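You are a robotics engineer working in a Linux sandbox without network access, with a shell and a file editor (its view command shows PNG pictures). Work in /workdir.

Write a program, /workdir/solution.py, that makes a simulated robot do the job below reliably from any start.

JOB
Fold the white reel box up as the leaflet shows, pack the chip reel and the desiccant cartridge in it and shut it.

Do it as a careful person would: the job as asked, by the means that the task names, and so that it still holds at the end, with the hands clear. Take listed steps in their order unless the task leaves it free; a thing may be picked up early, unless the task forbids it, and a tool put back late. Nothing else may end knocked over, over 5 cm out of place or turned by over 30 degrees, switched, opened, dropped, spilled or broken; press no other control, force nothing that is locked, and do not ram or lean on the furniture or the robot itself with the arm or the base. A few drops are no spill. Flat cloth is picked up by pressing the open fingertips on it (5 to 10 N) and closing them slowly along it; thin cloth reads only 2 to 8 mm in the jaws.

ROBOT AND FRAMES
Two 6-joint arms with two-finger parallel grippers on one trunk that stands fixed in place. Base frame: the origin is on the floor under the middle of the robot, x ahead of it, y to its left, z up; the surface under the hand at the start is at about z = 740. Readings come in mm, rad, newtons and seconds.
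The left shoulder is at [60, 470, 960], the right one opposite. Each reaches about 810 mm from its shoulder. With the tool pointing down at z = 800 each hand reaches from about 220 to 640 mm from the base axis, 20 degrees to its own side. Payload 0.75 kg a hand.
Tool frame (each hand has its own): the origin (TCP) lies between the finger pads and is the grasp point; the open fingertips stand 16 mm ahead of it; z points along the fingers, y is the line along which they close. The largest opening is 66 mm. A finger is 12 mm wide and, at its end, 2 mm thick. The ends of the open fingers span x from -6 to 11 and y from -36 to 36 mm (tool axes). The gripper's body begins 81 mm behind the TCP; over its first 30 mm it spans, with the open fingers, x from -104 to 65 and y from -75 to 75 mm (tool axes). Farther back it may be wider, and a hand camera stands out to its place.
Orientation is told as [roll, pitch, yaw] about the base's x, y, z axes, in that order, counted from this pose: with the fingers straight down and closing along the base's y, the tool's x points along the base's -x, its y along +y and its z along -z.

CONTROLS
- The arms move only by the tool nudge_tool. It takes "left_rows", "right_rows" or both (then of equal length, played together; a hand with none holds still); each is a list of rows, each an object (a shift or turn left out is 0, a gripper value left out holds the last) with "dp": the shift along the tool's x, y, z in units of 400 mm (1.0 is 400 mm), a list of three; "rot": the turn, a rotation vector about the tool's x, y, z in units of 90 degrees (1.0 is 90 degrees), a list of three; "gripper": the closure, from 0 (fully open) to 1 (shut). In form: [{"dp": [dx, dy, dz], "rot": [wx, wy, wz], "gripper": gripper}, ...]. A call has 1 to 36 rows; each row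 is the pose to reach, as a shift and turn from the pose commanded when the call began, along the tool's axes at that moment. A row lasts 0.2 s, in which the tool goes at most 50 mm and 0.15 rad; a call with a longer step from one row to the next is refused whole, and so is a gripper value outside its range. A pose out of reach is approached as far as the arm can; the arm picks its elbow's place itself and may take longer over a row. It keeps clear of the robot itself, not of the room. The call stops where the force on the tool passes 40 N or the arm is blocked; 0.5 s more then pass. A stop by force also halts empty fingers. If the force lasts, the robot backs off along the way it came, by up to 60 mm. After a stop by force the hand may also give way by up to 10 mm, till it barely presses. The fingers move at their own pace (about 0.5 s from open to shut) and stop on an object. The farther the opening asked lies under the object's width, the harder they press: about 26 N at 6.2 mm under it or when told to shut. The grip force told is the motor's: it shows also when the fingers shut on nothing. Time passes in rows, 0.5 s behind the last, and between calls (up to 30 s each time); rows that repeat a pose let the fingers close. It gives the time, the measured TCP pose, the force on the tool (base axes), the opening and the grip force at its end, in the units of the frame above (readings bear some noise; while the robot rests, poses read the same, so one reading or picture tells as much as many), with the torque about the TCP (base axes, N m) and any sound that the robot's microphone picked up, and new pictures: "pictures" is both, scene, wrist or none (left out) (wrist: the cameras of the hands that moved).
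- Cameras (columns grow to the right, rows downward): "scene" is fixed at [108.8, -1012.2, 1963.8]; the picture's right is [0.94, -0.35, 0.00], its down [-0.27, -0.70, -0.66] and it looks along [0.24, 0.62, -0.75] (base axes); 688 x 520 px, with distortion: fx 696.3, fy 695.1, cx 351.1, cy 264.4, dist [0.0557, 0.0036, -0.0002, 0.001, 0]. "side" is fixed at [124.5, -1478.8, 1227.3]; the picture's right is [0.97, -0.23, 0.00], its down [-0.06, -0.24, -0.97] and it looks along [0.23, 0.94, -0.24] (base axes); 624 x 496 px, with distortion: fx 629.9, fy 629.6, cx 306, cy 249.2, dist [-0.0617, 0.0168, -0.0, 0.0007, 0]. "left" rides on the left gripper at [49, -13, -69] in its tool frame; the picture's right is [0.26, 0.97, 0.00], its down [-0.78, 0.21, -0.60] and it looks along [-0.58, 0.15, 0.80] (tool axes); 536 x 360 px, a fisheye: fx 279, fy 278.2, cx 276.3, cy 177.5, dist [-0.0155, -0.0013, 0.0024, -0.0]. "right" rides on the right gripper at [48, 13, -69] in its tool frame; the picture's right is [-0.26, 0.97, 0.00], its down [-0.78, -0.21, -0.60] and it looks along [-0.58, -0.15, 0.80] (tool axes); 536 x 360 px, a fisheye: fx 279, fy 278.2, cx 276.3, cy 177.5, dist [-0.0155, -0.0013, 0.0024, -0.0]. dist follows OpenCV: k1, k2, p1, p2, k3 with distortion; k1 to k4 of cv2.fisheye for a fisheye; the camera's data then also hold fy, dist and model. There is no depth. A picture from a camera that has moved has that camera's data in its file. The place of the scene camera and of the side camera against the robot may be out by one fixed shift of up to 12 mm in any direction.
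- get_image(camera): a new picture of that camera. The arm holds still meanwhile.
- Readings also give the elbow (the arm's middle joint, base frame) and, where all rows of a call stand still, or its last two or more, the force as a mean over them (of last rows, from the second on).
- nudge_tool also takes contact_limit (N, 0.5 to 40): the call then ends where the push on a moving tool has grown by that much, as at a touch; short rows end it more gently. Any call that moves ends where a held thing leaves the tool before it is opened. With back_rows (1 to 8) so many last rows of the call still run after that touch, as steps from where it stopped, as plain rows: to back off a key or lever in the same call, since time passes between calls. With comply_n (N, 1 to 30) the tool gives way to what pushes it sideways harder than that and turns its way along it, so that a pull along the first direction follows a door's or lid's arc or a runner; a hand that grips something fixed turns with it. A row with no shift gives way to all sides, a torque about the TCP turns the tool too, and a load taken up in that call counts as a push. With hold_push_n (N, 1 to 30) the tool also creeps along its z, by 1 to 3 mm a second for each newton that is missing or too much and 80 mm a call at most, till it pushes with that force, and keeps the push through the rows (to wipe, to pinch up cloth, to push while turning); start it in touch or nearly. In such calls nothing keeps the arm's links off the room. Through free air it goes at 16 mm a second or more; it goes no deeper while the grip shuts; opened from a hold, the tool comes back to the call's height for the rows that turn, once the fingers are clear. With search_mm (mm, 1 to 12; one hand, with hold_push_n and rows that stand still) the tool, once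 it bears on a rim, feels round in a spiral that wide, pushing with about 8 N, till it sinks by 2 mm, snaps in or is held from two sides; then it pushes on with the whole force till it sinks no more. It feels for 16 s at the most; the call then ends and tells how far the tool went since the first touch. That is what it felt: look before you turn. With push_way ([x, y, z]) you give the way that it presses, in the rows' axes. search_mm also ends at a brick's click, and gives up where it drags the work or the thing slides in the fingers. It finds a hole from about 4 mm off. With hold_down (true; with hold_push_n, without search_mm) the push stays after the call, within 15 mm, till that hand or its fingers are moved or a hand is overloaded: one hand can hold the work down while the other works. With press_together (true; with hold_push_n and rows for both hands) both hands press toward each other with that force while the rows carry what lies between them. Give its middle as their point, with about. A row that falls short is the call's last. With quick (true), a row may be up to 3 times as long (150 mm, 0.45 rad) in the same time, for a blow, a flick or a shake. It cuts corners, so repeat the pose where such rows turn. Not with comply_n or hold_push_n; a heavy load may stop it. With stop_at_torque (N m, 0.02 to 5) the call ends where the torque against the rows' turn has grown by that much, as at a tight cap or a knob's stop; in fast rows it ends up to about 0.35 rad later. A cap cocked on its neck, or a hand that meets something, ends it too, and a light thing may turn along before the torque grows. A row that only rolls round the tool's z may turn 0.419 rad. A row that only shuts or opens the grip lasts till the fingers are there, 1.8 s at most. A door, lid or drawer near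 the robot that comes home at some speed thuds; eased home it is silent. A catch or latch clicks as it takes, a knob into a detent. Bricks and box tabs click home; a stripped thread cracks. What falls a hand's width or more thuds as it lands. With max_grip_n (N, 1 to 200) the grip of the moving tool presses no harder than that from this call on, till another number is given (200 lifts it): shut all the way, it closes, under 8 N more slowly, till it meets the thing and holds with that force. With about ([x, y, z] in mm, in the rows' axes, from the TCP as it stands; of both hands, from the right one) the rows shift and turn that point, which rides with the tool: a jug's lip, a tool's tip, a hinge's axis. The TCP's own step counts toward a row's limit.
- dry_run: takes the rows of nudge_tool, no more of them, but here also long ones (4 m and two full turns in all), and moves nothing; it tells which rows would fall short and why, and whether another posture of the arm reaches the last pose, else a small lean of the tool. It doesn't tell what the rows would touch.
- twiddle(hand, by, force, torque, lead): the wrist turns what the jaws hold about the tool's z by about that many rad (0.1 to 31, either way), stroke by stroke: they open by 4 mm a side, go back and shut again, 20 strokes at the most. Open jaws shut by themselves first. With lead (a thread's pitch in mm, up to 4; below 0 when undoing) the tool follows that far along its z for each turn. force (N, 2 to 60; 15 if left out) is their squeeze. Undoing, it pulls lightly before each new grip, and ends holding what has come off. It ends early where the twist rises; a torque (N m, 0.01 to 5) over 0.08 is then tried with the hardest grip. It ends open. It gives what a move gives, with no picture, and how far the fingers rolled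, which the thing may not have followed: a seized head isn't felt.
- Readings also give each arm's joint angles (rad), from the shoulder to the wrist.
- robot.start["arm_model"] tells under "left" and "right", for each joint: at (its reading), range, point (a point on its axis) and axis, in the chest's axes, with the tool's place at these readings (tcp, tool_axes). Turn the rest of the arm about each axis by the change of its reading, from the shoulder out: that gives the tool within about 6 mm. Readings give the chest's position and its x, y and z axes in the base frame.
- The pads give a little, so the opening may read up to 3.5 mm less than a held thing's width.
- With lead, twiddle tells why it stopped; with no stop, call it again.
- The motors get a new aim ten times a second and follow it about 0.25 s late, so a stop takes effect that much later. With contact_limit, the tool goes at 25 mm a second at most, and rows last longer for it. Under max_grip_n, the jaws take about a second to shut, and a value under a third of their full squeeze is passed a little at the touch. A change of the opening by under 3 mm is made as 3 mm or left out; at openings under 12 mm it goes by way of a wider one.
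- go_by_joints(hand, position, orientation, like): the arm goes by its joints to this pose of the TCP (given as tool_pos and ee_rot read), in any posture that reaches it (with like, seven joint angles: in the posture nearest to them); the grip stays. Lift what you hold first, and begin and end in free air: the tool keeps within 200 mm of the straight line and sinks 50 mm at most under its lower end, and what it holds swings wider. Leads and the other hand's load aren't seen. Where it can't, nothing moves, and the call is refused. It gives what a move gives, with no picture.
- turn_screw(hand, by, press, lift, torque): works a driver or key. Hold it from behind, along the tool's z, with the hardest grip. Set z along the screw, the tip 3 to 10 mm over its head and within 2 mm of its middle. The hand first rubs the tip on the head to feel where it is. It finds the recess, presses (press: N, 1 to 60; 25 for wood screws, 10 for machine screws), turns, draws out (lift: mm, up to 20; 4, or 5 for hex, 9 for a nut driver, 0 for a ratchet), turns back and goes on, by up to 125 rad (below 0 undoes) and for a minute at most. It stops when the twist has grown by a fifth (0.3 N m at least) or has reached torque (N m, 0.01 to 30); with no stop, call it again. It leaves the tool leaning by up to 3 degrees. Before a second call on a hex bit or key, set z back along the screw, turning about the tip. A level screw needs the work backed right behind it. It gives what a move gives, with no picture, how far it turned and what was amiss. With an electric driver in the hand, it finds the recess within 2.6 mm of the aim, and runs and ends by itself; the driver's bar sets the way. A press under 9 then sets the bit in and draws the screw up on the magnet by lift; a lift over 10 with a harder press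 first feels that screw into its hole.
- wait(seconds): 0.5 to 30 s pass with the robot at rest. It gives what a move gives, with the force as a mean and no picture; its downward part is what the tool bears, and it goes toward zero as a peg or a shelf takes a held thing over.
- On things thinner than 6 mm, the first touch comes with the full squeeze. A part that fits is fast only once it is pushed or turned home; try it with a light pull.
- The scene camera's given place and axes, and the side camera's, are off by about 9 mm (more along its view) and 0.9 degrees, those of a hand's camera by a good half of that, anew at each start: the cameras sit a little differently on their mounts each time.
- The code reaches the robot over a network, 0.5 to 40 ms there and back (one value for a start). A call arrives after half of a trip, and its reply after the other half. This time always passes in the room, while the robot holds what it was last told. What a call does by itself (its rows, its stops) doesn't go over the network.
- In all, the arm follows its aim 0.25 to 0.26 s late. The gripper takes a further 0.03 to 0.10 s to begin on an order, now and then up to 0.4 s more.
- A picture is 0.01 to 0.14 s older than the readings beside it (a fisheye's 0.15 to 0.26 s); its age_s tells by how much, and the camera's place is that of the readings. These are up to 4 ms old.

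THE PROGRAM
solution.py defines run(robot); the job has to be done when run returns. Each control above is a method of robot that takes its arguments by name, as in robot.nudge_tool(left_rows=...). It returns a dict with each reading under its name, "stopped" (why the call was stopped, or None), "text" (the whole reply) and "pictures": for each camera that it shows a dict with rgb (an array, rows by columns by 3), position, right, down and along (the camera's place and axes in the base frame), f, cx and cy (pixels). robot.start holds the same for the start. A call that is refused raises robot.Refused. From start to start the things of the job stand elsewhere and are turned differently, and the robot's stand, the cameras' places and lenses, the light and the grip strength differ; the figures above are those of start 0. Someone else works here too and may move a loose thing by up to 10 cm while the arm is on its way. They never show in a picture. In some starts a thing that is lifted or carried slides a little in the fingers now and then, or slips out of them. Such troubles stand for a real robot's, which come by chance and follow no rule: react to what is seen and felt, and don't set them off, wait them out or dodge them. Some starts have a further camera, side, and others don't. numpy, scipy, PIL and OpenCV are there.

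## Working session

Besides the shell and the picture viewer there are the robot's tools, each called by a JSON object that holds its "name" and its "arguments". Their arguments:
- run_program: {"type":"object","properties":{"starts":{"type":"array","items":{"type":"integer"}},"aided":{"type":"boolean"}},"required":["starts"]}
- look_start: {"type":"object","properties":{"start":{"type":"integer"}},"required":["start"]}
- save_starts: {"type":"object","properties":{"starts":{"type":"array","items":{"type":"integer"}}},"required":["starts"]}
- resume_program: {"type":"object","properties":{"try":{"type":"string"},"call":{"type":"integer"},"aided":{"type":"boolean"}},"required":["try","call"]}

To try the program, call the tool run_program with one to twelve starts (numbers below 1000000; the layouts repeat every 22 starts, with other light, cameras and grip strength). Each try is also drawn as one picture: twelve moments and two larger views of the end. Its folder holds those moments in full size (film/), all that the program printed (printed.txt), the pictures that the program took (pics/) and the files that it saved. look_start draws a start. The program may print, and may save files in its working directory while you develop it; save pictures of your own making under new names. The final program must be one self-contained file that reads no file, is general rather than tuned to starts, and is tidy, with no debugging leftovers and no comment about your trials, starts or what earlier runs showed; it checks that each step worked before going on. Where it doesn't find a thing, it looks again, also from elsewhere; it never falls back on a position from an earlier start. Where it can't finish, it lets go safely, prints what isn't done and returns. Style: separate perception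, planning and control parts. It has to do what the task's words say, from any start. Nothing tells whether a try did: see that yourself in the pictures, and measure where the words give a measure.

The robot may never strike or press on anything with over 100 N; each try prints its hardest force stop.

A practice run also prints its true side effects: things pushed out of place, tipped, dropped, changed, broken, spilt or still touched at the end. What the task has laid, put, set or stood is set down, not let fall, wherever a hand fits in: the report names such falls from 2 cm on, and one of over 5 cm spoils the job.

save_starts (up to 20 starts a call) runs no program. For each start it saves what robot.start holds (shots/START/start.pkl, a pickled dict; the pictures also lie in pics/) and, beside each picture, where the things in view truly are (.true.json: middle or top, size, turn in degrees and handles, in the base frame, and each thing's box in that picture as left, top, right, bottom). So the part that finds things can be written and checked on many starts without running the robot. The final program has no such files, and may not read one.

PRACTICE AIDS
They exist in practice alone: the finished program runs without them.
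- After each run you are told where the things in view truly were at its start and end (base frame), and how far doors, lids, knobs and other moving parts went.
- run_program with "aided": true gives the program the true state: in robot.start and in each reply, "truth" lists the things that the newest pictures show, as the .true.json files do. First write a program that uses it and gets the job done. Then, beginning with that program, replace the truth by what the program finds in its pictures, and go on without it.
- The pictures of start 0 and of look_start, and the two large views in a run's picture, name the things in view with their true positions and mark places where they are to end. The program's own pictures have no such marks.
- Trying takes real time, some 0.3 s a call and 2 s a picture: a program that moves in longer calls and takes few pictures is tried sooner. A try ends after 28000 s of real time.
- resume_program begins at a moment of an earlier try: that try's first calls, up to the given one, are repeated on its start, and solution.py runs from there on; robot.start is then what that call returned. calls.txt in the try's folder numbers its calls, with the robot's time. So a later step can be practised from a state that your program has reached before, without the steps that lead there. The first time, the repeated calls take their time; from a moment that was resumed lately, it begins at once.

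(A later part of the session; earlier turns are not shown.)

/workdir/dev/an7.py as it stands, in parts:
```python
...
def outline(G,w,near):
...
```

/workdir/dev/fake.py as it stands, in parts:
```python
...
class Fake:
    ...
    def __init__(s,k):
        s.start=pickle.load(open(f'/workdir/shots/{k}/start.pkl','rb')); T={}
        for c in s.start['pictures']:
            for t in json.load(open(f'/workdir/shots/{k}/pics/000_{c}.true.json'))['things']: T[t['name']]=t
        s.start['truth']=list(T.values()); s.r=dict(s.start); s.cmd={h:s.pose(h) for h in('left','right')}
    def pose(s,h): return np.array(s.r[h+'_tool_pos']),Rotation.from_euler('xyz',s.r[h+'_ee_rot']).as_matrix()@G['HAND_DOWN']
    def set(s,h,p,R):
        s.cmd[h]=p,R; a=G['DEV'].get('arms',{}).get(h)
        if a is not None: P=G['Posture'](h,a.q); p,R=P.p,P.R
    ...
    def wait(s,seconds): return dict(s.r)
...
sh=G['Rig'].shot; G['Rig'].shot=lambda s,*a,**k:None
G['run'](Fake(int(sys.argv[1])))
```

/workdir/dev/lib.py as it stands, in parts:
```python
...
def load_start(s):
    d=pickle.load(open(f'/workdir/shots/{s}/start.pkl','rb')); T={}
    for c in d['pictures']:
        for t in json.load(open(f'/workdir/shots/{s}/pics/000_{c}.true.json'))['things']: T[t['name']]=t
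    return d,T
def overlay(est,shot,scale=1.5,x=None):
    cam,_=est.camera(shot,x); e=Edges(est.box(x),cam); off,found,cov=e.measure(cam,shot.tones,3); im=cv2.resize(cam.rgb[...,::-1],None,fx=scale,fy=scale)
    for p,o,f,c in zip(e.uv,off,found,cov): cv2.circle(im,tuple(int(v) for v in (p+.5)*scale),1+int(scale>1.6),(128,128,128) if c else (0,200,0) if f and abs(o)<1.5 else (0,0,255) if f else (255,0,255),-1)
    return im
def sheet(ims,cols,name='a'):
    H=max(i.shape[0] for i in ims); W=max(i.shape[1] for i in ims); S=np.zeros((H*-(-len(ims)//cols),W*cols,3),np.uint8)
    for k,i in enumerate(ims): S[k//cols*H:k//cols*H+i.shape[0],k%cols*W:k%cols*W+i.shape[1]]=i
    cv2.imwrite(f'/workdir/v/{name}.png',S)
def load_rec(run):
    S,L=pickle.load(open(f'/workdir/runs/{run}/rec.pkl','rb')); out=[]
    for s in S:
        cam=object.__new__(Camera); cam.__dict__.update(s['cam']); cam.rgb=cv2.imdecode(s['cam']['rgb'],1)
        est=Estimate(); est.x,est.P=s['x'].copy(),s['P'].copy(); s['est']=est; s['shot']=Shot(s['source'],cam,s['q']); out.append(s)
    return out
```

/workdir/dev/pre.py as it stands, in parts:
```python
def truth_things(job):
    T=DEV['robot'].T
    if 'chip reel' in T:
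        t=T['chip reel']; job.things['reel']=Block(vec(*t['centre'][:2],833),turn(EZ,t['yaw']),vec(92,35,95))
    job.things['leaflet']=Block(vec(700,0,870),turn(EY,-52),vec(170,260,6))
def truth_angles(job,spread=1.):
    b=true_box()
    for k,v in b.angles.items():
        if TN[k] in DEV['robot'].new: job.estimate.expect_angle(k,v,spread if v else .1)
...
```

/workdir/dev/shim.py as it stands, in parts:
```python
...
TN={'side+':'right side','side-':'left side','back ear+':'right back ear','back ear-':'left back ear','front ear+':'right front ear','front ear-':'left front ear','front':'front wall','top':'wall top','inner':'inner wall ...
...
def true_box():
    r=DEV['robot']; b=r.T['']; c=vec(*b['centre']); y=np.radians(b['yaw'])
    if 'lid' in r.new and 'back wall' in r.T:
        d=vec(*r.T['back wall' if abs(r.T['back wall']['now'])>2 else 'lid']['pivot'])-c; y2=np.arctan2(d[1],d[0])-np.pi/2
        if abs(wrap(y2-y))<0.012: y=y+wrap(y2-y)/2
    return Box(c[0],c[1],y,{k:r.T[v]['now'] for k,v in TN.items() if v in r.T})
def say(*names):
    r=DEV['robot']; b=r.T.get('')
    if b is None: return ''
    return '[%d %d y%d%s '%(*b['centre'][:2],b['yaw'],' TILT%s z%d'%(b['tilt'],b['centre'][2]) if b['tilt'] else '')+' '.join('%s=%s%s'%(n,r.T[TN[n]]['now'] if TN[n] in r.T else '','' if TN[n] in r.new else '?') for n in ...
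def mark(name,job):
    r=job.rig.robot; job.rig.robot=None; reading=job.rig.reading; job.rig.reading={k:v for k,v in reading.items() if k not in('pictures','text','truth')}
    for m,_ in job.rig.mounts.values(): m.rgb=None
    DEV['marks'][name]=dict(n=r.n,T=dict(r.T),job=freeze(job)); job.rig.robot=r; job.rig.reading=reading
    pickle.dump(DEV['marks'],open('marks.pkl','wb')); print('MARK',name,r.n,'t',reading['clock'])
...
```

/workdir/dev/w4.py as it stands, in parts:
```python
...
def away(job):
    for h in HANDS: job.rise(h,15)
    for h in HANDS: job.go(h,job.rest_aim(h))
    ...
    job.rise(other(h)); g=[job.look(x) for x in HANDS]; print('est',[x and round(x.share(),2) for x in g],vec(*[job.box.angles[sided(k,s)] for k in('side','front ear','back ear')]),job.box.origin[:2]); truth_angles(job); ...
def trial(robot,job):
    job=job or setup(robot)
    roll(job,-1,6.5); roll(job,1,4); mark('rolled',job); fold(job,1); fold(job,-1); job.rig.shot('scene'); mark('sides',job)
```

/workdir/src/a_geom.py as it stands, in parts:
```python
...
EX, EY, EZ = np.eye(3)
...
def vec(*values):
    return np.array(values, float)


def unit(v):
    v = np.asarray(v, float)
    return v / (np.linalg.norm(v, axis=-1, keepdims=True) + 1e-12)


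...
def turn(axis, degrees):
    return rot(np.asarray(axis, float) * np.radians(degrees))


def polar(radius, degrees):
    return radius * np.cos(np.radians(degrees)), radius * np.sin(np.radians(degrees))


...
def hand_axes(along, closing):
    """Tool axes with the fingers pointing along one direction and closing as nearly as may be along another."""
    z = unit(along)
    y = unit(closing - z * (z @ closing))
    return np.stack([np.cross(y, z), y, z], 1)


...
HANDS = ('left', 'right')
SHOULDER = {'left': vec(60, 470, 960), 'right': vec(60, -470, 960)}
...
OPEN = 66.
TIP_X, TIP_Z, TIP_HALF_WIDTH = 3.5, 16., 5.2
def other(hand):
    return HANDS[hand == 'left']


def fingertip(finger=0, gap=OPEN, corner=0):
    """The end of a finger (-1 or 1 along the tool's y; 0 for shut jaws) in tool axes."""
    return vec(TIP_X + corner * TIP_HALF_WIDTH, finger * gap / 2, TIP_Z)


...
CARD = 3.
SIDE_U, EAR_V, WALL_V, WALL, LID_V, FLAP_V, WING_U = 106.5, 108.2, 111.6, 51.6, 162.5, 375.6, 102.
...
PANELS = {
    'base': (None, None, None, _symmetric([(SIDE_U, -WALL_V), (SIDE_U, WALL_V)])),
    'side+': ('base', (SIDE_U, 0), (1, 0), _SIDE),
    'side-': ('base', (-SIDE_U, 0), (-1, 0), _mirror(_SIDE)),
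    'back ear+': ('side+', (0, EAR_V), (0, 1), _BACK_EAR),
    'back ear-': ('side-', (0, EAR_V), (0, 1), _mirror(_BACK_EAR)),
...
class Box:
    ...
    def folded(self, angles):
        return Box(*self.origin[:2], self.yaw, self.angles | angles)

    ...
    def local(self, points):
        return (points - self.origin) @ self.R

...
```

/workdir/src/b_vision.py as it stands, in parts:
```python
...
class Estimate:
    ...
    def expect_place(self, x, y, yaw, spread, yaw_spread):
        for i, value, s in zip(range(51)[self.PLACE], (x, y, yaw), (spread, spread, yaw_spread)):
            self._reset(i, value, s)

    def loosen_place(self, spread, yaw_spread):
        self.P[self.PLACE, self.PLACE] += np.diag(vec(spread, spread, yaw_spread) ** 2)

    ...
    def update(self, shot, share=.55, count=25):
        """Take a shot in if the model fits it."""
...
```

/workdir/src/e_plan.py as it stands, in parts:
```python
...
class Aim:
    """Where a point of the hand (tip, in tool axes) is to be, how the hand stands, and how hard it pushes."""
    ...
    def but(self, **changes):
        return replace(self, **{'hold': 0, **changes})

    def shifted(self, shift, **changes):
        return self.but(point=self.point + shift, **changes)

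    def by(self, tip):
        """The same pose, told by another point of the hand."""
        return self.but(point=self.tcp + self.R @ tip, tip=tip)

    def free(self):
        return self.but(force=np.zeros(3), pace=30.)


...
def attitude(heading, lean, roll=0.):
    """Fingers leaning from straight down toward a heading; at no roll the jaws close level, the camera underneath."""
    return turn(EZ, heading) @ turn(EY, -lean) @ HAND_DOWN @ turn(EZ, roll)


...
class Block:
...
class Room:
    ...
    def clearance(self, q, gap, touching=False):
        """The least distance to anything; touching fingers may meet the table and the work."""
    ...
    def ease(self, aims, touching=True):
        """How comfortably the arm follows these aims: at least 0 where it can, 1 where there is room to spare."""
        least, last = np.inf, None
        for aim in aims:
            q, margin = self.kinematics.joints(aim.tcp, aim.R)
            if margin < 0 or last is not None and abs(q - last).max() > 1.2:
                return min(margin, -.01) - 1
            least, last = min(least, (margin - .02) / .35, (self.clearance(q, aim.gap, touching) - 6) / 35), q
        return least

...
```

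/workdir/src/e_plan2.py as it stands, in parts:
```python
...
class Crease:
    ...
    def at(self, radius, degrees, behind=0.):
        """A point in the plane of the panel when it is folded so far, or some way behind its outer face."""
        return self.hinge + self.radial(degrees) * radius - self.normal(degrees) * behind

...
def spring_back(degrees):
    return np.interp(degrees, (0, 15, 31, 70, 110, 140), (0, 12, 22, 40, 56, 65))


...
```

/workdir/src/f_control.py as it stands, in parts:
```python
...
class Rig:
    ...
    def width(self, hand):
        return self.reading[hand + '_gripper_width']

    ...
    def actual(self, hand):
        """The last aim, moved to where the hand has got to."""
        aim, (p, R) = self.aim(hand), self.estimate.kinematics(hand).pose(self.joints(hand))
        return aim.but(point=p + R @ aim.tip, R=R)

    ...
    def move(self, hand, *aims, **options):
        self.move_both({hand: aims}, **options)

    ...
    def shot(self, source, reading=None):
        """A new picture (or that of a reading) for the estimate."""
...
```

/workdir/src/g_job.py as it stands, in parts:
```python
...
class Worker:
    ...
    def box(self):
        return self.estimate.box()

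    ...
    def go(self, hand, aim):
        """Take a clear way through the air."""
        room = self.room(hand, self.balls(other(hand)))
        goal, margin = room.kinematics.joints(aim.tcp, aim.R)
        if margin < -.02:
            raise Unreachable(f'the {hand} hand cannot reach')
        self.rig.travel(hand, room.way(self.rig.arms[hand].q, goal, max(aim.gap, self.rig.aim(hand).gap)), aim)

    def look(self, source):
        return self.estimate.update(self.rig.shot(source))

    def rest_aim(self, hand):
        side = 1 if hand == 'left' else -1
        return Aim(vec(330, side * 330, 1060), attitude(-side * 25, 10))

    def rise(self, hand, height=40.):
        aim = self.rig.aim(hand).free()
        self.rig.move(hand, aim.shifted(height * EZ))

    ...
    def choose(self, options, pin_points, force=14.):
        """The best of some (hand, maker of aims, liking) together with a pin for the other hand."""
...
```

View /workdir/v/a.png

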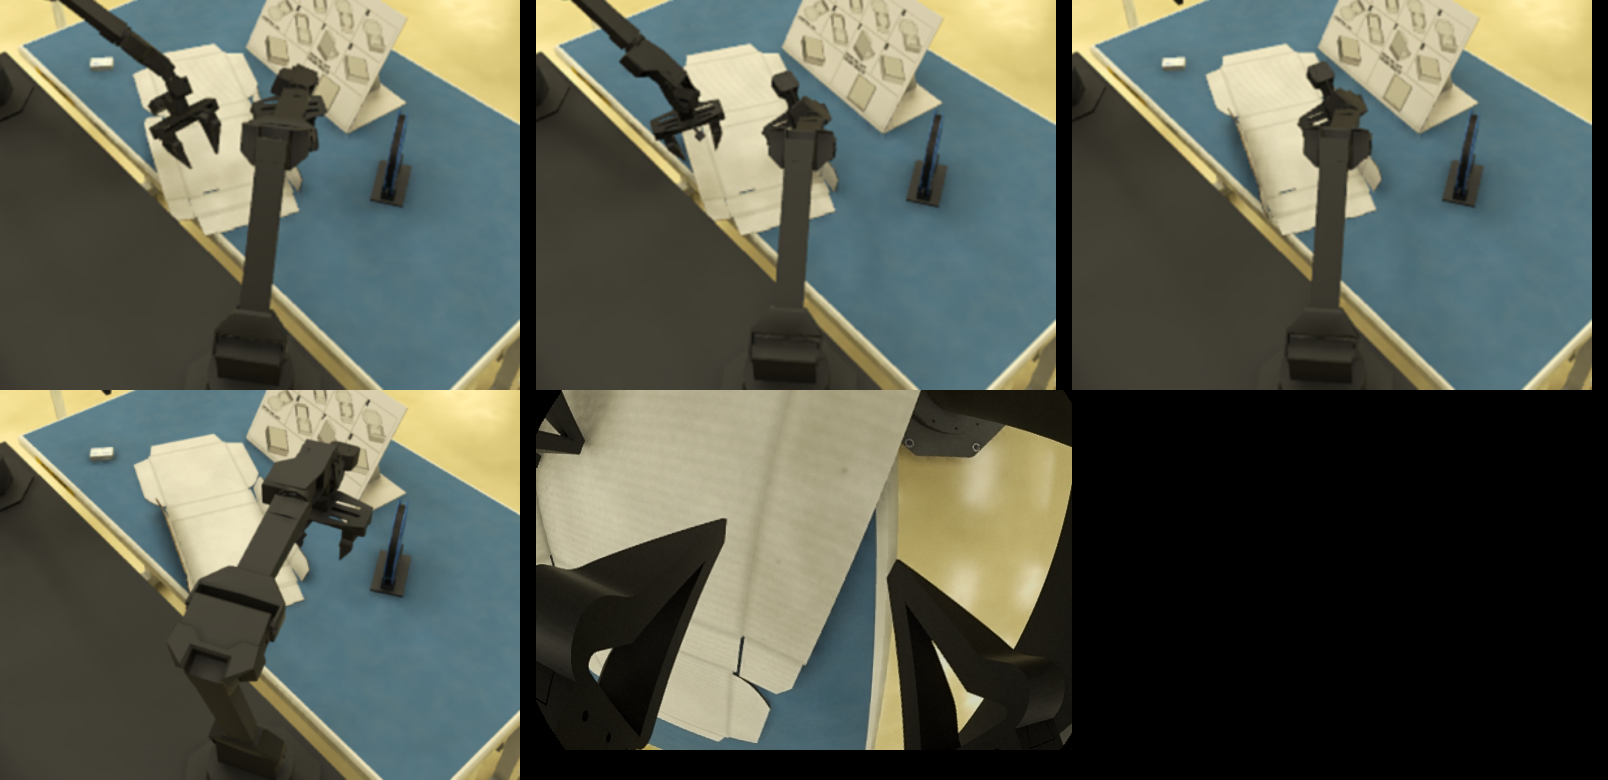

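```bash
cd /workdir; cat >> src/e_plan2.py <<'E'

def ear_stages(box, name, R, final=150.):
    """Sweep an ear round its crease with the shut fingers."""
    side, (_, v), (_, out), outline = PANELS[name]
    u = np.sign(outline[0][0]) * (SIDE_U + 47)

    def behind(degrees, distance, upright):
        along, inward = turn(EZ, degrees)[:2, :2] @ vec(37, -distance)
        frame = box.folded({side: max(box.angles[side], upright)})
        return frame.at(u, v + out * along, CARD / 2 + inward, side), frame.frames[side][0] @ vec(0, *polar(1, degrees + 90)) * vec(1, 1, 0)

    def pushed(degrees):
        point, _ = behind(degrees, 7.5, 80)
        way = unit(behind(degrees + 1, 0, 80)[0] - behind(degrees, 0, 80)[0])
        return Aim(point, R, vec(TIP_X, 0, -1), gap=0, force=way * EAR_STIFFNESS * spring_back(degrees) / 37, pace=12)

    beside = pushed(0).but(point=behind(min(box.angles[name], 60), 22, 0)[0], pace=15)
    arc = [pushed(a) for a in np.linspace(max(box.angles[name], 0) + 15, final, 7)]
    back = [aim.free() for aim in arc[-2:1:-1]]
    return [beside.shifted(32 * EZ, pace=30), beside, *arc, *back, back[-1].shifted(45 * EZ)]


EAR_STIFFNESS = 1.7


def front_stages(box, lean=30., flip=1):
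    """Lift the front by its edge, curl it over the ears, and pinch the double wall until its tabs are home."""
    inward, across = box.way(0, 1), box.way(1, 0)

    def hand(degrees):
        return turn(across, degrees) @ hand_axes(-EZ, flip * inward)

    def curled(wall, bend, radius, degrees, gap, force, pace=7):
        shape = box.folded({'front': wall, 'top': bend, 'inner': bend})
        R = shape.frames['inner'][0]
        return Aim(shape.at(0, -169.2 - radius, -1, 'inner'), hand(degrees), fingertip(flip, gap), gap, R @ vec(0, *force), pace)

    edge = Aim(box.at(0, -222.5, 1), hand(lean), fingertip(flip, 0), gap=0, pace=4)
    beside = edge.shifted(-6 * inward)
    approach = [beside.shifted(30 * EZ, pace=30, hold=1), beside.shifted(6 * EZ, pace=30), beside.but(force=-3 * EZ),
                edge.but(force=6 * inward - 3 * EZ), edge.but(force=4 * inward, hold=1)]
    lift = [curled(2, 1, 53, lean, 0, (4, .3), 2), curled(10, 5, 53, lean, 0, (3, .6), 4), curled(25, 12, 50, lean, 0, (1, 1.5)),
            curled(42, 18, 42, lean, 0, (0, 2.5)), curled(58, 25, 38, lean, 0, (0, 3.3))]
    spread = [curled(58, 25, 38, lean, gap, (0, 3.3)) for gap in np.linspace(12, 54, 7)]
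    over = [curled(72, 34, 38, lean, 54, (-1, 4.2)), curled(84, 44, 38, lean, 54, (-1.5, 5.2)), curled(90, 52, 38, lean, 54, (-1.5, 6))]
    pinch = []
    for bend in np.linspace(56, 88, 9):
        degrees = np.interp(bend, (56, 84), (lean, 0))
        aim = curled(90, bend, 38, degrees, 0, (0, 0))
        gap = max((box.local(aim.point)[1] + WALL_V + CARD / 2) / np.cos(np.radians(degrees)), 12)
        pinch.append(aim.but(tip=fingertip(flip, gap), gap=gap, force=-7 * EZ * np.sin(np.radians(2 * bend))))
    shut = pinch[-1].by(fingertip()).but(gap=0, force=np.zeros(3), hold=4)
    return approach + lift + spread + over + pinch + [shut, shut.but(gap=30, hold=2), shut.shifted(60 * EZ, gap=30, pace=20)]
E
python3 - <<'E'
s=open('/workdir/dev/w4.py').read()
open('/workdir/dev/sides.py','w').write(s[:s.index('def trial')])
E
cat > dev/w5.py <<'E'
def truth_sync(job,look=True):
    if look: job.rig.shot('scene')
    b=true_box(); job.estimate.expect_place(*b.origin[:2],b.yaw,1,.008); truth_angles(job)
def attitudes(h,point,leans=(0,15,30),swings=(0,-40,40),rolls=(0,90,-90,180)):
    out=np.degrees(np.arctan2(*(point-SHOULDER[h])[1::-1]))
    return [(attitude(out+s,l,r),-l/200-abs(s)/600) for l in leans for s in (swings if l else (0,)) for r in rolls]
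def ear(job,n,final=150):
    T=job.rig.robot.T; sg=np.sign(PANELS[n][2][1]); p=job.box.at(*np.mean(PANELS[n][3],0),0,n)
    opts=[(h,partial(ear_stages,name=n,R=R,final=final),k) for h in HANDS for R,k in attitudes(h,p)]
    e,h,make,pin=job.choose(opts,lambda m:[job.box.at(0,-sg*v,CARD) for v in(30,70)],10)
    job.pin(other(h),pin); job.go(h,make(job.box)[0]); job.rig.shot(h); A=make(job.box); out=[]
    for seg in(A[1:5],A[5:7],A[7:9]):
        job.rig.move(h,*seg); out.append('%s/%s(%.0f,%.0f,%.0f)'%(T[TN[n]]['now'],T[TN[PANELS[n][0]]]['now'],*(job.box.local(job.rig.actual(h).point)-job.box.local(seg[-1].point))))
    job.rig.move(h,*A[9:]); job.rig.shot(h); print(n,'%.2f'%e,h,out,say(n,PANELS[n][0])); truth_sync(job,False); job.rise(other(h)); away(job)
def front(job):
    T=job.rig.robot.T
    opts=[(h,partial(front_stages,flip=f),0) for h in HANDS for f in(1,-1)]
    e,h,make,pin=job.choose(opts,lambda m:[job.box.at(0,v,CARD) for v in(30,70)]); print('front %.2f'%e,h,make.keywords)
    job.pin(other(h),pin); job.go(h,make(job.box)[0]); job.estimate.loosen_place(1.5,.01); job.look(h); A=make(job.box); i=1
    for j in(5,7,8,10,17,18,19,20,22,24,26,29,30,len(A)):
        job.rig.move(h,*A[i:j]); job.rig.shot(h if j%2 else other(h))
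        print(j,job.box.local(A[j-1].point)[1:],job.box.local(job.rig.actual(h).point)-job.box.local(A[j-1].point),'g%.0f/%.0f'%(A[j-1].gap,job.rig.width(h)),say('front','top','inner','front ear+','side+'),[l for l in job.rig.reading['text'].split('\n') if 'sound' in l or 'click' in l]); i=j
    job.rise(other(h)); away(job)
def trial(robot,job):
    job.go('right',job.rest_aim('right').shifted(vec(0,-150,0)))
    for k in range(3): job.rig.reading=robot.wait(seconds=20); job.rig.shot('scene'); print(say('side+','side-','back ear+','back ear-'))
    truth_sync(job)
    for n in('front ear+','front ear-','back ear+','back ear-'): ear(job,n)
    truth_sync(job); mark('ears',job); front(job); truth_sync(job); print(true_box().angles); mark('front',job)
E
dev/mk "pre sides w5" 026_start17 sides; python3 dev/fake.py 17 2>&1 | cut -c1-150 | tail -32
```

```text
call 93
[413 61 y-21 side+=0.0 side-=0.0 back ear+=0.0 back ear-=0.0]
[413 61 y-21 side+=0.0 side-=0.0 back ear+=0.0 back ear-=0.0]
[413 61 y-21 side+=0.0 side-=0.0 back ear+=0.0 back ear-=0.0]
front ear+ 0.48 right ['-8.6/0.0(0,0,0)', '-8.6/0.0(0,0,0)', '-8.6/0.0(0,-0,0)'] [413 61 y-21 front ear+=-8.6? side+=0.0]
front ear- -0.49 right ['-0.0/0.0(0,0,0)', '-0.0/0.0(0,0,0)', '-0.0/0.0(0,0,-0)'] [413 61 y-21 front ear-=-0.0 side-=0.0]
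Traceback (most recent call last):
  File "solution.py", line 1256, in run
    try: trial(r,job)
         ~~~~~^^^^^^^
  File "solution.py", line 1337, in trial
    for n in('front ear+','front ear-','back ear+','back ear-'): ear(job,n)
                                                                 ~~~^^^^^^^
  File "solution.py", line 1320, in ear
    job.pin(other(h),pin); job.go(h,make(job.box)[0]); job.rig.shot(h); A=make(job.box); out=[]
    ~~~~~~~^^^^^^^^^^^^^^
  File "solution.py", line 1179, in pin
    self.go(hand, aims[0])
                  ~~~~^^^
TypeError: 'NoneType' object is not subscriptable
```

```bash
cd /workdir; python3 - <<'E'
s=open('dev/fake.py').read()
s=s.replace("s.start['truth']=list(T.values()); s.r=dict(s.start); s.cmd={h:s.pose(h) for h in('left','right')}",
"""s.start['truth']=list(T.values())
        if 'STATE' in G:
            st=pickle.loads(G['base64'].b64decode(G['STATE'])); s.start.update(G['thaw'](st['job'],{}).rig.reading); s.start['truth']=[]
        s.r=dict(s.start); s.cmd={h:s.pose(h) for h in('left','right')}""")
s=s.replace("G['run'](Fake","G['truth_sync']=lambda *a,**k:None\nG['run'](Fake")
open('dev/fake.py','w').write(s)
E
python3 dev/fake.py 17 2>&1 | cut -c1-150 | tail -32
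```

```text
[417 51 y-22 side+=63.6? side-=75.4? back ear+=-8.7? back ear-=-8.6?]
[417 51 y-22 side+=63.6? side-=75.4? back ear+=-8.7? back ear-=-8.6?]
[417 51 y-22 side+=63.6? side-=75.4? back ear+=-8.7? back ear-=-8.6?]
front ear+ 0.93 right ['-8.6/63.6(-0,0,0)', '-8.6/63.6(0,0,0)', '-8.6/63.6(0,-0,0)'] [417 51 y-22 front ear+=-8.6? side+=63.6?]
front ear- 0.52 right ['-8.6/75.4(-0,0,0)', '-8.6/75.4(0,0,-0)', '-8.6/75.4(0,-0,-0)'] [417 51 y-22 front ear-=-8.6? side-=75.4?]
Traceback (most recent call last):
  File "solution.py", line 1256, in run
    try: trial(r,job)
         ~~~~~^^^^^^^
  File "solution.py", line 1337, in trial
    for n in('front ear+','front ear-','back ear+','back ear-'): ear(job,n)
                                                                 ~~~^^^^^^^
  File "solution.py", line 1320, in ear
    job.pin(other(h),pin); job.go(h,make(job.box)[0]); job.rig.shot(h); A=make(job.box); out=[]
    ~~~~~~~^^^^^^^^^^^^^^
  File "solution.py", line 1179, in pin
    self.go(hand, aims[0])
                  ~~~~^^^
TypeError: 'NoneType' object is not subscriptable
```

```bash
cd /workdir; python3 - <<'E'
import pickle,glob
exec(open('/workdir/dev/lib.py').read())
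for r in sorted(glob.glob('runs/02[3-6]*/rec.pkl')):
    S,L=pickle.load(open(r,'rb')); print(r,S[-1]['T'].get('box leaflet'))
for s in range(22):
    d,T=load_start(s); b=T['white reel box']; print(s,b['centre'][:2],b['yaw'],'reel',T.get('chip reel',{}).get('centre'),T.get('chip reel',{}).get('yaw'),'des',T.get('desiccant cartridge',{}).get('centre'),'leaf',T.get('box leaflet',{}).get('centre'),T.get('box leaflet',{}).get('yaw'))
E
```

```text
runs/023_start12/rec.pkl {'name': 'box leaflet', 'centre': [742.0, 50.0, 873.0], 'size': [420.0, 193.0, 265.0], 'yaw': -78.0, 'tilt': 0, 'foot_top_z': [740.0, 1005.0]}
runs/023_start15/rec.pkl {'name': 'box leaflet', 'centre': [760.0, 75.0, 873.0], 'size': [420.0, 193.0, 265.0], 'yaw': -88.0, 'tilt': 0, 'foot_top_z': [740.0, 1005.0]}
runs/024_start12/rec.pkl {'name': 'box leaflet', 'centre': [742.0, 50.0, 873.0], 'size': [420.0, 193.0, 265.0], 'yaw': -78.0, 'tilt': 0, 'foot_top_z': [740.0, 1005.0]}
runs/025_start17/rec.pkl {'name': 'box leaflet', 'centre': [779.0, 118.0, 873.0], 'size': [420.0, 193.0, 265.0], 'yaw': -95.0, 'tilt': 0, 'foot_top_z': [740.0, 1005.0]}
runs/025_start4/rec.pkl {'name': 'box leaflet', 'centre': [707.0, 17.0, 873.0], 'size': [420.0, 193.0, 265.0], 'yaw': -90.0, 'tilt': 0, 'foot_top_z': [740.0, 1005.0]}
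runs/026_start12/rec.pkl {'name': 'box leaflet', 'centre': [742.0, 50.0, 873.0], 'size': [420.0, 193.0, 265.0], 'yaw': -78.0, 'tilt': 0, 'foot_top_z': [740.0, 1005.0]}
runs/026_start17/rec.pkl {'name': 'box leaflet', 'centre': [779.0, 118.0, 873.0], 'size': [420.0, 193.0, 265.0], 'yaw': -95.0, 'tilt': 0, 'foot_top_z': [740.0, 1005.0]}
0 [437.0, -51.0] 13.0 reel [527.0, -387.0, 835.0] 13.0 des [558.0, 379.0, 748.0] leaf None None
1 [397.0, -148.0] 12.0 reel [391.0, -429.0, 835.0] 30.0 des [569.0, 283.0, 748.0] leaf None None
2 [436.0, 159.0] 26.0 reel [405.0, -290.0, 835.0] 1.0 des [554.0, 492.0, 748.0] leaf None None
3 [465.0, -149.0] 11.0 reel [525.0, -423.0, 835.0] -7.0 des [531.0, 311.0, 748.0] leaf None None
4 [366.0, -94.0] -5.0 reel [580.0, -347.0, 835.0] 1.0 des [557.0, 426.0, 748.0] leaf [707.0, 17.0, 873.0] -90.0
5 [474.0, -44.0] 18.0 reel [617.0, -295.0, 835.0] 28.0 des [329.0, 446.0, 748.0] leaf None None
6 [459.0, -12.0] -5.0 reel [393.0, -392.0, 835.0] -12.0 des [471.0, 480.0, 748.0] leaf None None
7 [426.0, -142.0] -9.0 reel [424.0, -453.0, 835.0] -19.0 des [624.0, 326.0, 748.0] leaf None None
8 [475.0, -7.0] 14.0 reel [599.0, -306.0, 835.0] 37.0 des [382.0, 498.0, 748.0] leaf None None
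9 [416.0, -117.0] 10.0 reel [535.0, -374.0, 835.0] 15.0 des [532.0, 332.0, 748.0] leaf [729.0, 8.0, 873.0] -98.0
10 [459.0, -57.0] 27.0 reel [416.0, -447.0, 835.0] -31.0 des [516.0, 396.0, 748.0] leaf None None
11 [442.0, 88.0] -2.0 reel [514.0, -313.0, 835.0] 13.0 des [329.0, 555.0, 748.0] leaf None None
12 [364.0, 3.0] 21.0 reel [539.0, -321.0, 835.0] 21.0 des [492.0, 321.0, 748.0] leaf None None
13 [427.0, 291.0] 146.0 reel [529.0, -282.0, 835.0] -10.0 des [467.0, 600.0, 748.0] leaf None None
14 [421.0, -126.0] 24.0 reel [582.0, -443.0, 835.0] 31.0 des [267.0, 421.0, 748.0] leaf None None
15 [472.0, -77.0] 16.0 reel [573.0, -429.0, 835.0] -14.0 des [469.0, 442.0, 748.0] leaf None None
16 [474.0, -109.0] 36.0 reel [688.0, -412.0, 835.0] -32.0 des [380.0, 383.0, 748.0] leaf None None
17 [413.0, 61.0] -21.0 reel [626.0, -257.0, 835.0] 32.0 des [373.0, 518.0, 748.0] leaf None None
18 [375.0, -74.0] 16.0 reel [496.0, -401.0, 835.0] -27.0 des [462.0, 386.0, 748.0] leaf None None
19 [406.0, -68.0] 6.0 reel [649.0, -297.0, 835.0] -12.0 des [415.0, 452.0, 748.0] leaf None None
20 [391.0, -140.0] 5.0 reel [471.0, -445.0, 835.0] 2.0 des [455.0, 370.0, 748.0] leaf None None
21 [413.0, 59.0] -3.0 reel [475.0, -314.0, 835.0] 34.0 des [449.0, 547.0, 748.0] leaf [778.0, 120.0, 873.0] -81.0
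```

```bash
cd /workdir; python3 - <<'E'
s=open('dev/pre.py').read()
s=s.replace("    job.things['leaflet']=Block(vec(700,0,870),turn(EY,-52),vec(170,260,6))",
"    t=T.get('box leaflet',dict(centre=[730,50,873],yaw=-90)); job.things['leaflet']=Block(vec(*t['centre']),turn(EZ,t['yaw']+90)@turn(EY,-54),vec(166,212,5))")
open('dev/pre.py','w').write(s)
s=open('dev/w5.py').read()
s=s.replace("    job.go('right',job.rest_aim('right').shifted","    truth_things(job); job.go('right',job.rest_aim('right').shifted")
open('dev/w5.py','w').write(s)
E
dev/mk "pre sides w5" 026_start17 sides; python3 dev/fake.py 17 2>&1 | cut -c1-110 | tail -24
```

```text
call 93
[417 51 y-22 side+=63.6? side-=75.4? back ear+=-8.7? back ear-=-8.6?]
[417 51 y-22 side+=63.6? side-=75.4? back ear+=-8.7? back ear-=-8.6?]
front ear+ 0.93 right ['-8.6/63.6(-0,0,0)', '-8.6/63.6(0,0,0)', '-8.6/63.6(0,-0,0)'] [417 51 y-22 front ear+=-
front ear- 0.52 right ['-8.6/75.4(-0,0,0)', '-8.6/75.4(0,0,-0)', '-8.6/75.4(0,-0,-0)'] [417 51 y-22 front ear-
back ear+ 0.39 left ['-8.7/63.6(0,-0,-0)', '-8.7/63.6(-0,-0,-0)', '-8.7/63.6(0,0,0)'] [417 51 y-22 back ear+=-
back ear- 1.00 left ['-8.6/75.4(0,-0,-0)', '-8.6/75.4(-0,0,-0)', '-8.6/75.4(-0,-0,0)'] [417 51 y-22 back ear-=
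MARK ears 145 t 266.4
front 0.05 right {'flip': 1}
5 [-222.5    1. ] [-0.  0.  0.] g0/0 [417 51 y-22 front=0.0? top=-0.0? inner=-0.0? front ear+=-8.6? side+=63.6
7 [-218.9   27.8] [-0.  0. -0.] g0/0 [417 51 y-22 front=0.0? top=-0.0? inner=-0.0? front ear+=-8.6? side+=63.6
8 [-197.8   63.1] [-0. -0. -0.] g0/0 [417 51 y-22 front=0.0? top=-0.0? inner=-0.0? front ear+=-8.6? side+=63.6
10 [-130.1   88.2] [-0. -0. -0.] g0/0 [417 51 y-22 front=0.0? top=-0.0? inner=-0.0? front ear+=-8.6? side+=63.
17 [-130.1   88.2] [-0. -0. -0.] g54/54 [417 51 y-22 front=0.0? top=-0.0? inner=-0.0? front ear+=-8.6? side+=6
18 [-98.1  82.7] [-0. -0. -0.] g54/54 [417 51 y-22 front=0.0? top=-0.0? inner=-0.0? front ear+=-8.6? side+=63.
19 [-75.7  65.2] [-0. -0. -0.] g54/54 [417 51 y-22 front=0.0? top=-0.0? inner=-0.0? front ear+=-8.6? side+=63.
20 [-69.   49.8] [-0. -0. -0.] g54/54 [417 51 y-22 front=0.0? top=-0.0? inner=-0.0? front ear+=-8.6? side+=63.
22 [-71.8  39. ] [-0. -0. -0.] g46/46 [417 51 y-22 front=0.0? top=-0.0? inner=-0.0? front ear+=-8.6? side+=63.
24 [-77.4  29.4] [-0. -0. -0.] g37/37 [417 51 y-22 front=0.0? top=-0.0? inner=-0.0? front ear+=-8.6? side+=63.
26 [-85.2  21.8] [-0. -0. -0.] g28/28 [417 51 y-22 front=0.0? top=-0.0? inner=-0.0? front ear+=-8.6? side+=63.
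29 [-100.    15.1] [-0. -0. -0.] g13/13 [417 51 y-22 front=0.0? top=-0.0? inner=-0.0? front ear+=-8.6? side+=6
30 [-106.5   15.1] [-0. -0. -0.] g0/0 [417 51 y-22 front=0.0? top=-0.0? inner=-0.0? front ear+=-8.6? side+=63.
32 [-106.5   75.1] [-0. -0. -0.] g30/30 [417 51 y-22 front=0.0? top=-0.0? inner=-0.0? front ear+=-8.6? side+=6
{'side+': 63.6, 'side-': 75.4, 'back ear+': -8.7, 'back ear-': -8.6, 'front ear+': -8.6, 'front ear-': -8.6, '
MARK front 167 t 303.4
```

{"name": "resume_program", "arguments": {"try": "026_start17", "call": 93, "aided": true}}

```text
start 17: the program ran to its end; ended at 344 s after 70 calls; force stops 1, the hardest at 47 N; side effects: ship box is still touched; picture: runs/027_start17/film.png
truly, at the start (base frame, mm): white reel box middle [413.0, 61.0, 741.0], turned -21.0 degrees; chip reel middle [626.0, -257.0, 835.0], turned 32.0 degrees; white reel box inside top [414.0, 63.0, 743.0], turned -21.0 degrees; desiccant cartridge middle [373.0, 518.0, 748.0], turned 145.0 degrees; white reel box left back ear middle [339.0, 236.0, 741.0], turned to 0.0 degrees (shut 90.0, open 0.0); white reel box back wall middle [462.0, 189.0, 741.0], turned to -0.0 degrees (shut 90.0, open 0.0); white reel box left side middle [290.0, 108.0, 741.0], turned to 0.0 degrees (shut 90.0, open 0.0); white reel box left lid wing middle [396.0, 360.0, 741.0], turned to 0.0 degrees (shut 90.0, open 0.0); white reel box lid middle [509.0, 312.0, 741.0], turned to 0.0 degrees (shut 90.0, open 0.0); white reel box right back ear middle [585.0, 142.0, 741.0], turned to 0.0 degrees (shut 90.0, open 0.0); white reel box right side middle [537.0, 14.0, 741.0], turned to 0.0 degrees (shut 90.0, open 0.0); white reel box left front ear middle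 [241.0, -20.0, 741.0], turned to -0.0 degrees (shut 90.0, open 0.0); white reel box right lid wing middle [625.0, 272.0, 741.0], turned to 0.0 degrees (shut 90.0, open 0.0); white reel box front wall middle [364.0, -67.0, 741.0], turned to -0.0 degrees (shut 90.0, open 0.0); white reel box lid flap middle [555.0, 432.0, 741.0], turned to 0.0 degrees (shut 90.0, open 0.0); white reel box wall top middle [354.0, -94.0, 741.0], turned to -0.0 degrees (shut 90.0, open 0.0)
truly, at the end (base frame, mm): white reel box middle [418.0, 52.0, 741.0], turned -22.0 degrees; chip reel middle [626.0, -257.0, 835.0], turned 32.0 degrees; white reel box inside top [418.0, 53.0, 743.0], turned -22.0 degrees; desiccant cartridge middle [373.0, 518.0, 748.0], turned 145.0 degrees; white reel box inner wall middle [345.0, -129.0, 742.0], turned to -0.0 degrees (shut 90.0, open 0.0); white reel box wall top middle [356.0, -102.0, 742.0], turned to -0.0 degrees (shut 90.0, open 0.0); white reel box front wall middle [366.0, -76.0, 742.0], turned to 0.0 degrees (shut 90.0, open 0.0); white reel box back wall middle [469.0, 179.0, 742.0], turned to 0.0 degrees (shut 90.0, open 0.0); white reel box left back ear middle [377.0, 190.0, 775.0], turned to 80.7 degrees (shut 90.0, open 0.0); white reel box right back ear middle [544.0, 123.0, 776.0], turned to 79.7 degrees (shut 90.0, open 0.0); white reel box left side middle [311.0, 95.0, 765.0], turned to 69.1 degrees (shut 90.0, open 0.0); white reel box right side middle [526.0, 8.0, 765.0], turned to 66.9 degrees (shut 90.0, open 0.0); white reel box right front ear middle [459.0, -88.0, 776.0], turned to 77.4 degrees (shut 90.0, open 0.0); white reel box left front ear middle [294.0, -20.0, 776.0], turned to 81.4 degrees (shut 90.0, open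 0.0); white reel box lid middle [519.0, 302.0, 742.0], turned to -0.0 degrees (shut 90.0, open 0.0); white reel box left lid wing middle [406.0, 351.0, 742.0], turned to 1.3 degrees (shut 90.0, open 0.0)
truly, parts that move: white reel box left back ear turns from 90 (shut) to 0 (open) degrees: 0 at the start, -17.4 to 157 on the way, 80.7 at the end; white reel box back wall turns from 90 (shut) to 0 (open) degrees: -0 at the start, -0 to 9.4 on the way, 0 at the end; white reel box left side turns from 90 (shut) to 0 (open) degrees: 0 at the start, 0 to 143.8 on the way, 69.1 at the end; white reel box left lid wing turns from 90 (shut) to 0 (open) degrees: 0 at the start, 0 to 2.6 on the way, 1.3 at the end; white reel box lid turns from 90 (shut) to 0 (open) degrees: 0 at the start, 0 to 0 on the way, -0 at the end; white reel box right back ear turns from 90 (shut) to 0 (open) degrees: 0 at the start, -21.4 to 158.5 on the way, 79.7 at the end; white reel box right side turns from 90 (shut) to 0 (open) degrees: 0 at the start, 0 to 145.2 on the way, 66.9 at the end; white reel box left front ear turns from 90 (shut) to 0 (open) degrees: -0 at the start, -17.4 to 161.1 on the way, 81.4 at the end
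[417 51 y-22 side+=63.6? side-=75.4 back ear+=-8.7 back ear-=-8.6]
[417 51 y-22 side+=63.6? side-=75.4 back ear+=-8.7 back ear-=-8.6]
[417 51 y-22 side+=63.6? side-=75.4 back ear+=-8.7 back ear-=-8.6]
front ear+ 0.93 right ['63.2/90.2(2,-1,-2)', '116.0/89.5(3,1,-2)', '154.5/69.8(5,-2,-1)'] [417 51 y-22 front ear+=77.5 side+=69.4]
front ear- 0.52 right ['60.8/91.1(-2,1,-2)', '115.4/92.2(-4,-6,-3)', '161.1/68.1(-8,1,-3)'] [418 52 y-22 front ear-=81.4 side-=66.7]
back ear+ 0.40 left ['60.7/92.0(-1,-1,-0)', '103.1/92.0(2,7,-1)', '158.5/67.0(1,-3,-1)'] [418 52 y-22 back ear+=79.7 side+=66.9]
back ear- 0.65 left ['61.3/92.0(0,-1,-1)', '119.3/92.0(-0,-0,-1)', '157.0/71.5(-4,-2,-1)'] [418 52 y-22 back ear-=80.7 side-=69.1]
MARK ears 158 t 333.1
front 0.02 right {'flip': 1}
ync(job); mark('ears',job); front(job); truth_sync(job); print(true_box().angles); mark('front',job)
                                       ~~~~~^^^^^
  File "solution.py", line 1330, in front
    job.rig.move(h,*A[i:j]); job.rig.shot(h if j%2 else other(h))
    ~~~~~~~~~~~~^^^^^^^^^^^
  File "solution.py", line 1043, in move
    self.move_both({hand: aims}, **options)
    ~~~~~~~~~~~~~~^^^^^^^^^^^^^^^^^^^^^^^^^
  File "solution.py", line 1057, in move_both
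    self._play(commands, options)
    ~~~~~~~~~~^^^^^^^^^^^^^^^^^^^
  File "solution.py", line 1241, in _play
    _play0(s,commands,options)
    ~~~~~~^^^^^^^^^^^^^^^^^^^^
  File "solution.py", line 1084, in _play
    raise Stopped(self.reading['stopped'])
<run_path>.Stopped: stopped in row 6 (right hand): the force on the tool passed its limit at 47 N (the readings are from after the stop); the commanded pose is now the measured one
```

```bash
cd /workdir; python3 - <<'E'
exec(open('/workdir/dev/lib.py').read())
S=load_rec('027_start17'); _,L=pickle.load(open('runs/027_start17/rec.pkl','rb'))
for l in L[-4:]: print(l['h'],l['n'],np.degrees(l['q']),l['F'],l['force'],l['z'])
ims=[cv2.imread(f) for f in sorted(glob.glob('runs/027_start17/film/*'))[-1:]]
ims=[cv2.resize(i[100:450,50:450],None,fx=1.6,fy=1.6) for i in ims]+[overlay(S[-1]['est'],S[-1]['shot'],1.3)]
sheet(ims,2)
E
tail -3 runs/027_start17/calls.txt
```

```text
right 157 [ 26.5 -17.1 105.8   2.   82.1   2. ] [5.6, 3.2, 2.2] [0. 0. 0.] 1060.0
left 159 [-37.2  41.9  84.4 -35.2  46.6 -87.8] [-6.2, 4.9, 3.3] [0. 0. 0.] 778.0
left 160 [-37.2  46.1  84.1 -37.4  43.5 -84.5] [-8.3, 7.5, 25.0] [ -0.  -0. -14.] 743.0
right 161 [ 40.3  21.7 128.4  82.9  14.6 -14.5] [0.8, 0.0, 1.6] [0. 0. 0.] 771.0
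161 342.1 s nudge_tool
162 342.1 s get_image
163 343.8 s nudge_tool
```

View /workdir/v/a.png

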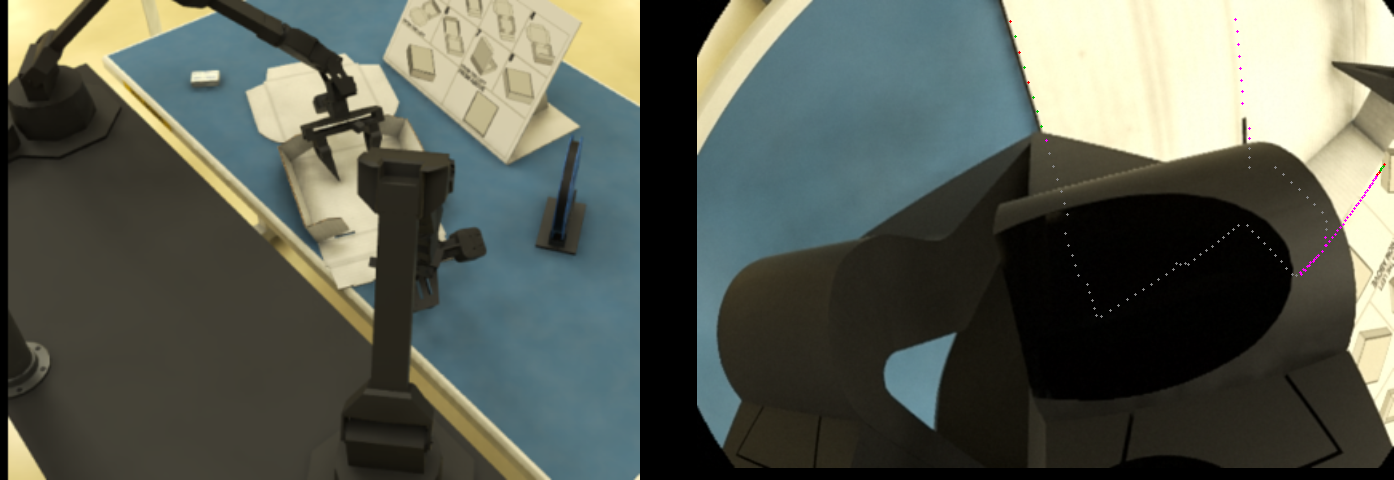

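```bash
cd /workdir; python3 - <<'E'
s=open('src/e_plan.py').read()
s=s.replace("least, last = min(least, (margin - .02) / .35, (self.clearance(q, aim.gap, touching) - 6) / 35), q",
"least, last = min(least, (margin - .02) / .35, (q[4] - .4) / .4, (self.clearance(q, aim.gap, touching) - 6) / 35), q")
open('src/e_plan.py','w').write(s)
s=open('src/e_plan2.py').read()
s=s.replace("def front_stages(box, lean=30., flip=1):","def front_stages(box, flip, swing, lean=28.):")
s=s.replace("return turn(across, degrees) @ hand_axes(-EZ, flip * inward)","return turn(across, degrees) @ turn(inward, swing) @ hand_axes(-EZ, flip * inward)")
s=s.replace("edge = Aim(box.at(0, -222.5, 1), hand(lean), fingertip(flip, 0), gap=0, pace=4)","corner = -np.sign(hand(lean)[2, 0]) * (abs(swing) > 2)\n    edge = Aim(box.at(0, -222.5, 1.5), hand(lean), fingertip(flip, 0, corner), gap=0, pace=4)")
s=s.replace("hand(degrees), fingertip(flip, gap), gap,","hand(degrees), fingertip(flip, gap, corner), gap,")
s=s.replace("aim.but(tip=fingertip(flip, gap), gap=gap, force=-7 * EZ * np.sin(np.radians(2 * bend)))","aim.but(tip=fingertip(flip, gap, corner), gap=gap, force=4 * inward - 7 * EZ * np.sin(np.radians(2 * bend)))")
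open('src/e_plan2.py','w').write(s)
s=open('dev/w5.py').read()
open('dev/ears.py','w').write(s[:s.index('def front(job)')])
E
cat > dev/w6.py <<'E'
import re
def sounds(job): return re.findall(r'[^.;\n]*(?:click|thud|sound)[^.;\n]*',job.rig.reading.get('text',''))
def front(job):
    T=job.rig.robot.T
    opts=[(h,partial(front_stages,flip=f,swing=sw),-abs(sw)/200) for h in HANDS for f in(1,-1) for sw in(0,15,-15,30,-30)]
    e,h,make,pin=job.choose(opts,lambda m:[job.box.at(0,v,CARD) for v in(30,70)]); print('front %.2f'%e,h,make.keywords)
    job.pin(other(h),pin); job.go(h,make(job.box)[0].by(fingertip()).but(gap=OPEN)); job.estimate.loosen_place(1.5,.01); job.look(h); A=make(job.box); i=0
    for j in(2,3,5,7,8,10,17,18,19,20,22,24,26,29,30,len(A)):
        try: job.rig.move(h,*A[i:j])
        except Stopped as e: print(e); break
        finally:
            if j in(10,20,26,30): job.rig.shot(other(h)); job.rig.shot('scene')
            print(j,job.box.local(A[j-1].point)[1:],job.box.local(job.rig.actual(h).point)-job.box.local(A[j-1].point),'g%.0f/%.0f'%(A[j-1].gap,job.rig.width(h)),vec(*job.rig.reading[h+'_ft_force'])@job.box.R,say('front','top','inner','front ear+','side+'),sounds(job)); i=j
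    job.rise(other(h)); away(job)
def trial(robot,job):
    front(job); truth_sync(job); print(true_box().angles); mark('front',job)
E
dev/mk "pre sides ears w6" 027_start17 ears; python3 dev/fake.py 17 2>&1 | cut -c1-110 | (head -3; tail -2)
```

```text
call 158
front 0.32 right {'flip': 1, 'swing': 15}
2 [-228.5    7.5] [-0.  0. -0.] g0/0 [4.  5.1 2.2] [418 52 y-22 front=0.0? top=-0.0? inner=-0.0? front ear+=77
3 [-228.5    1.5] [-0.  0. -0.] g0/0 [4.  5.1 2.2] [418 52 y-22 front=0.0? top=-0.0? inner=-0.0? front ear+=77
```

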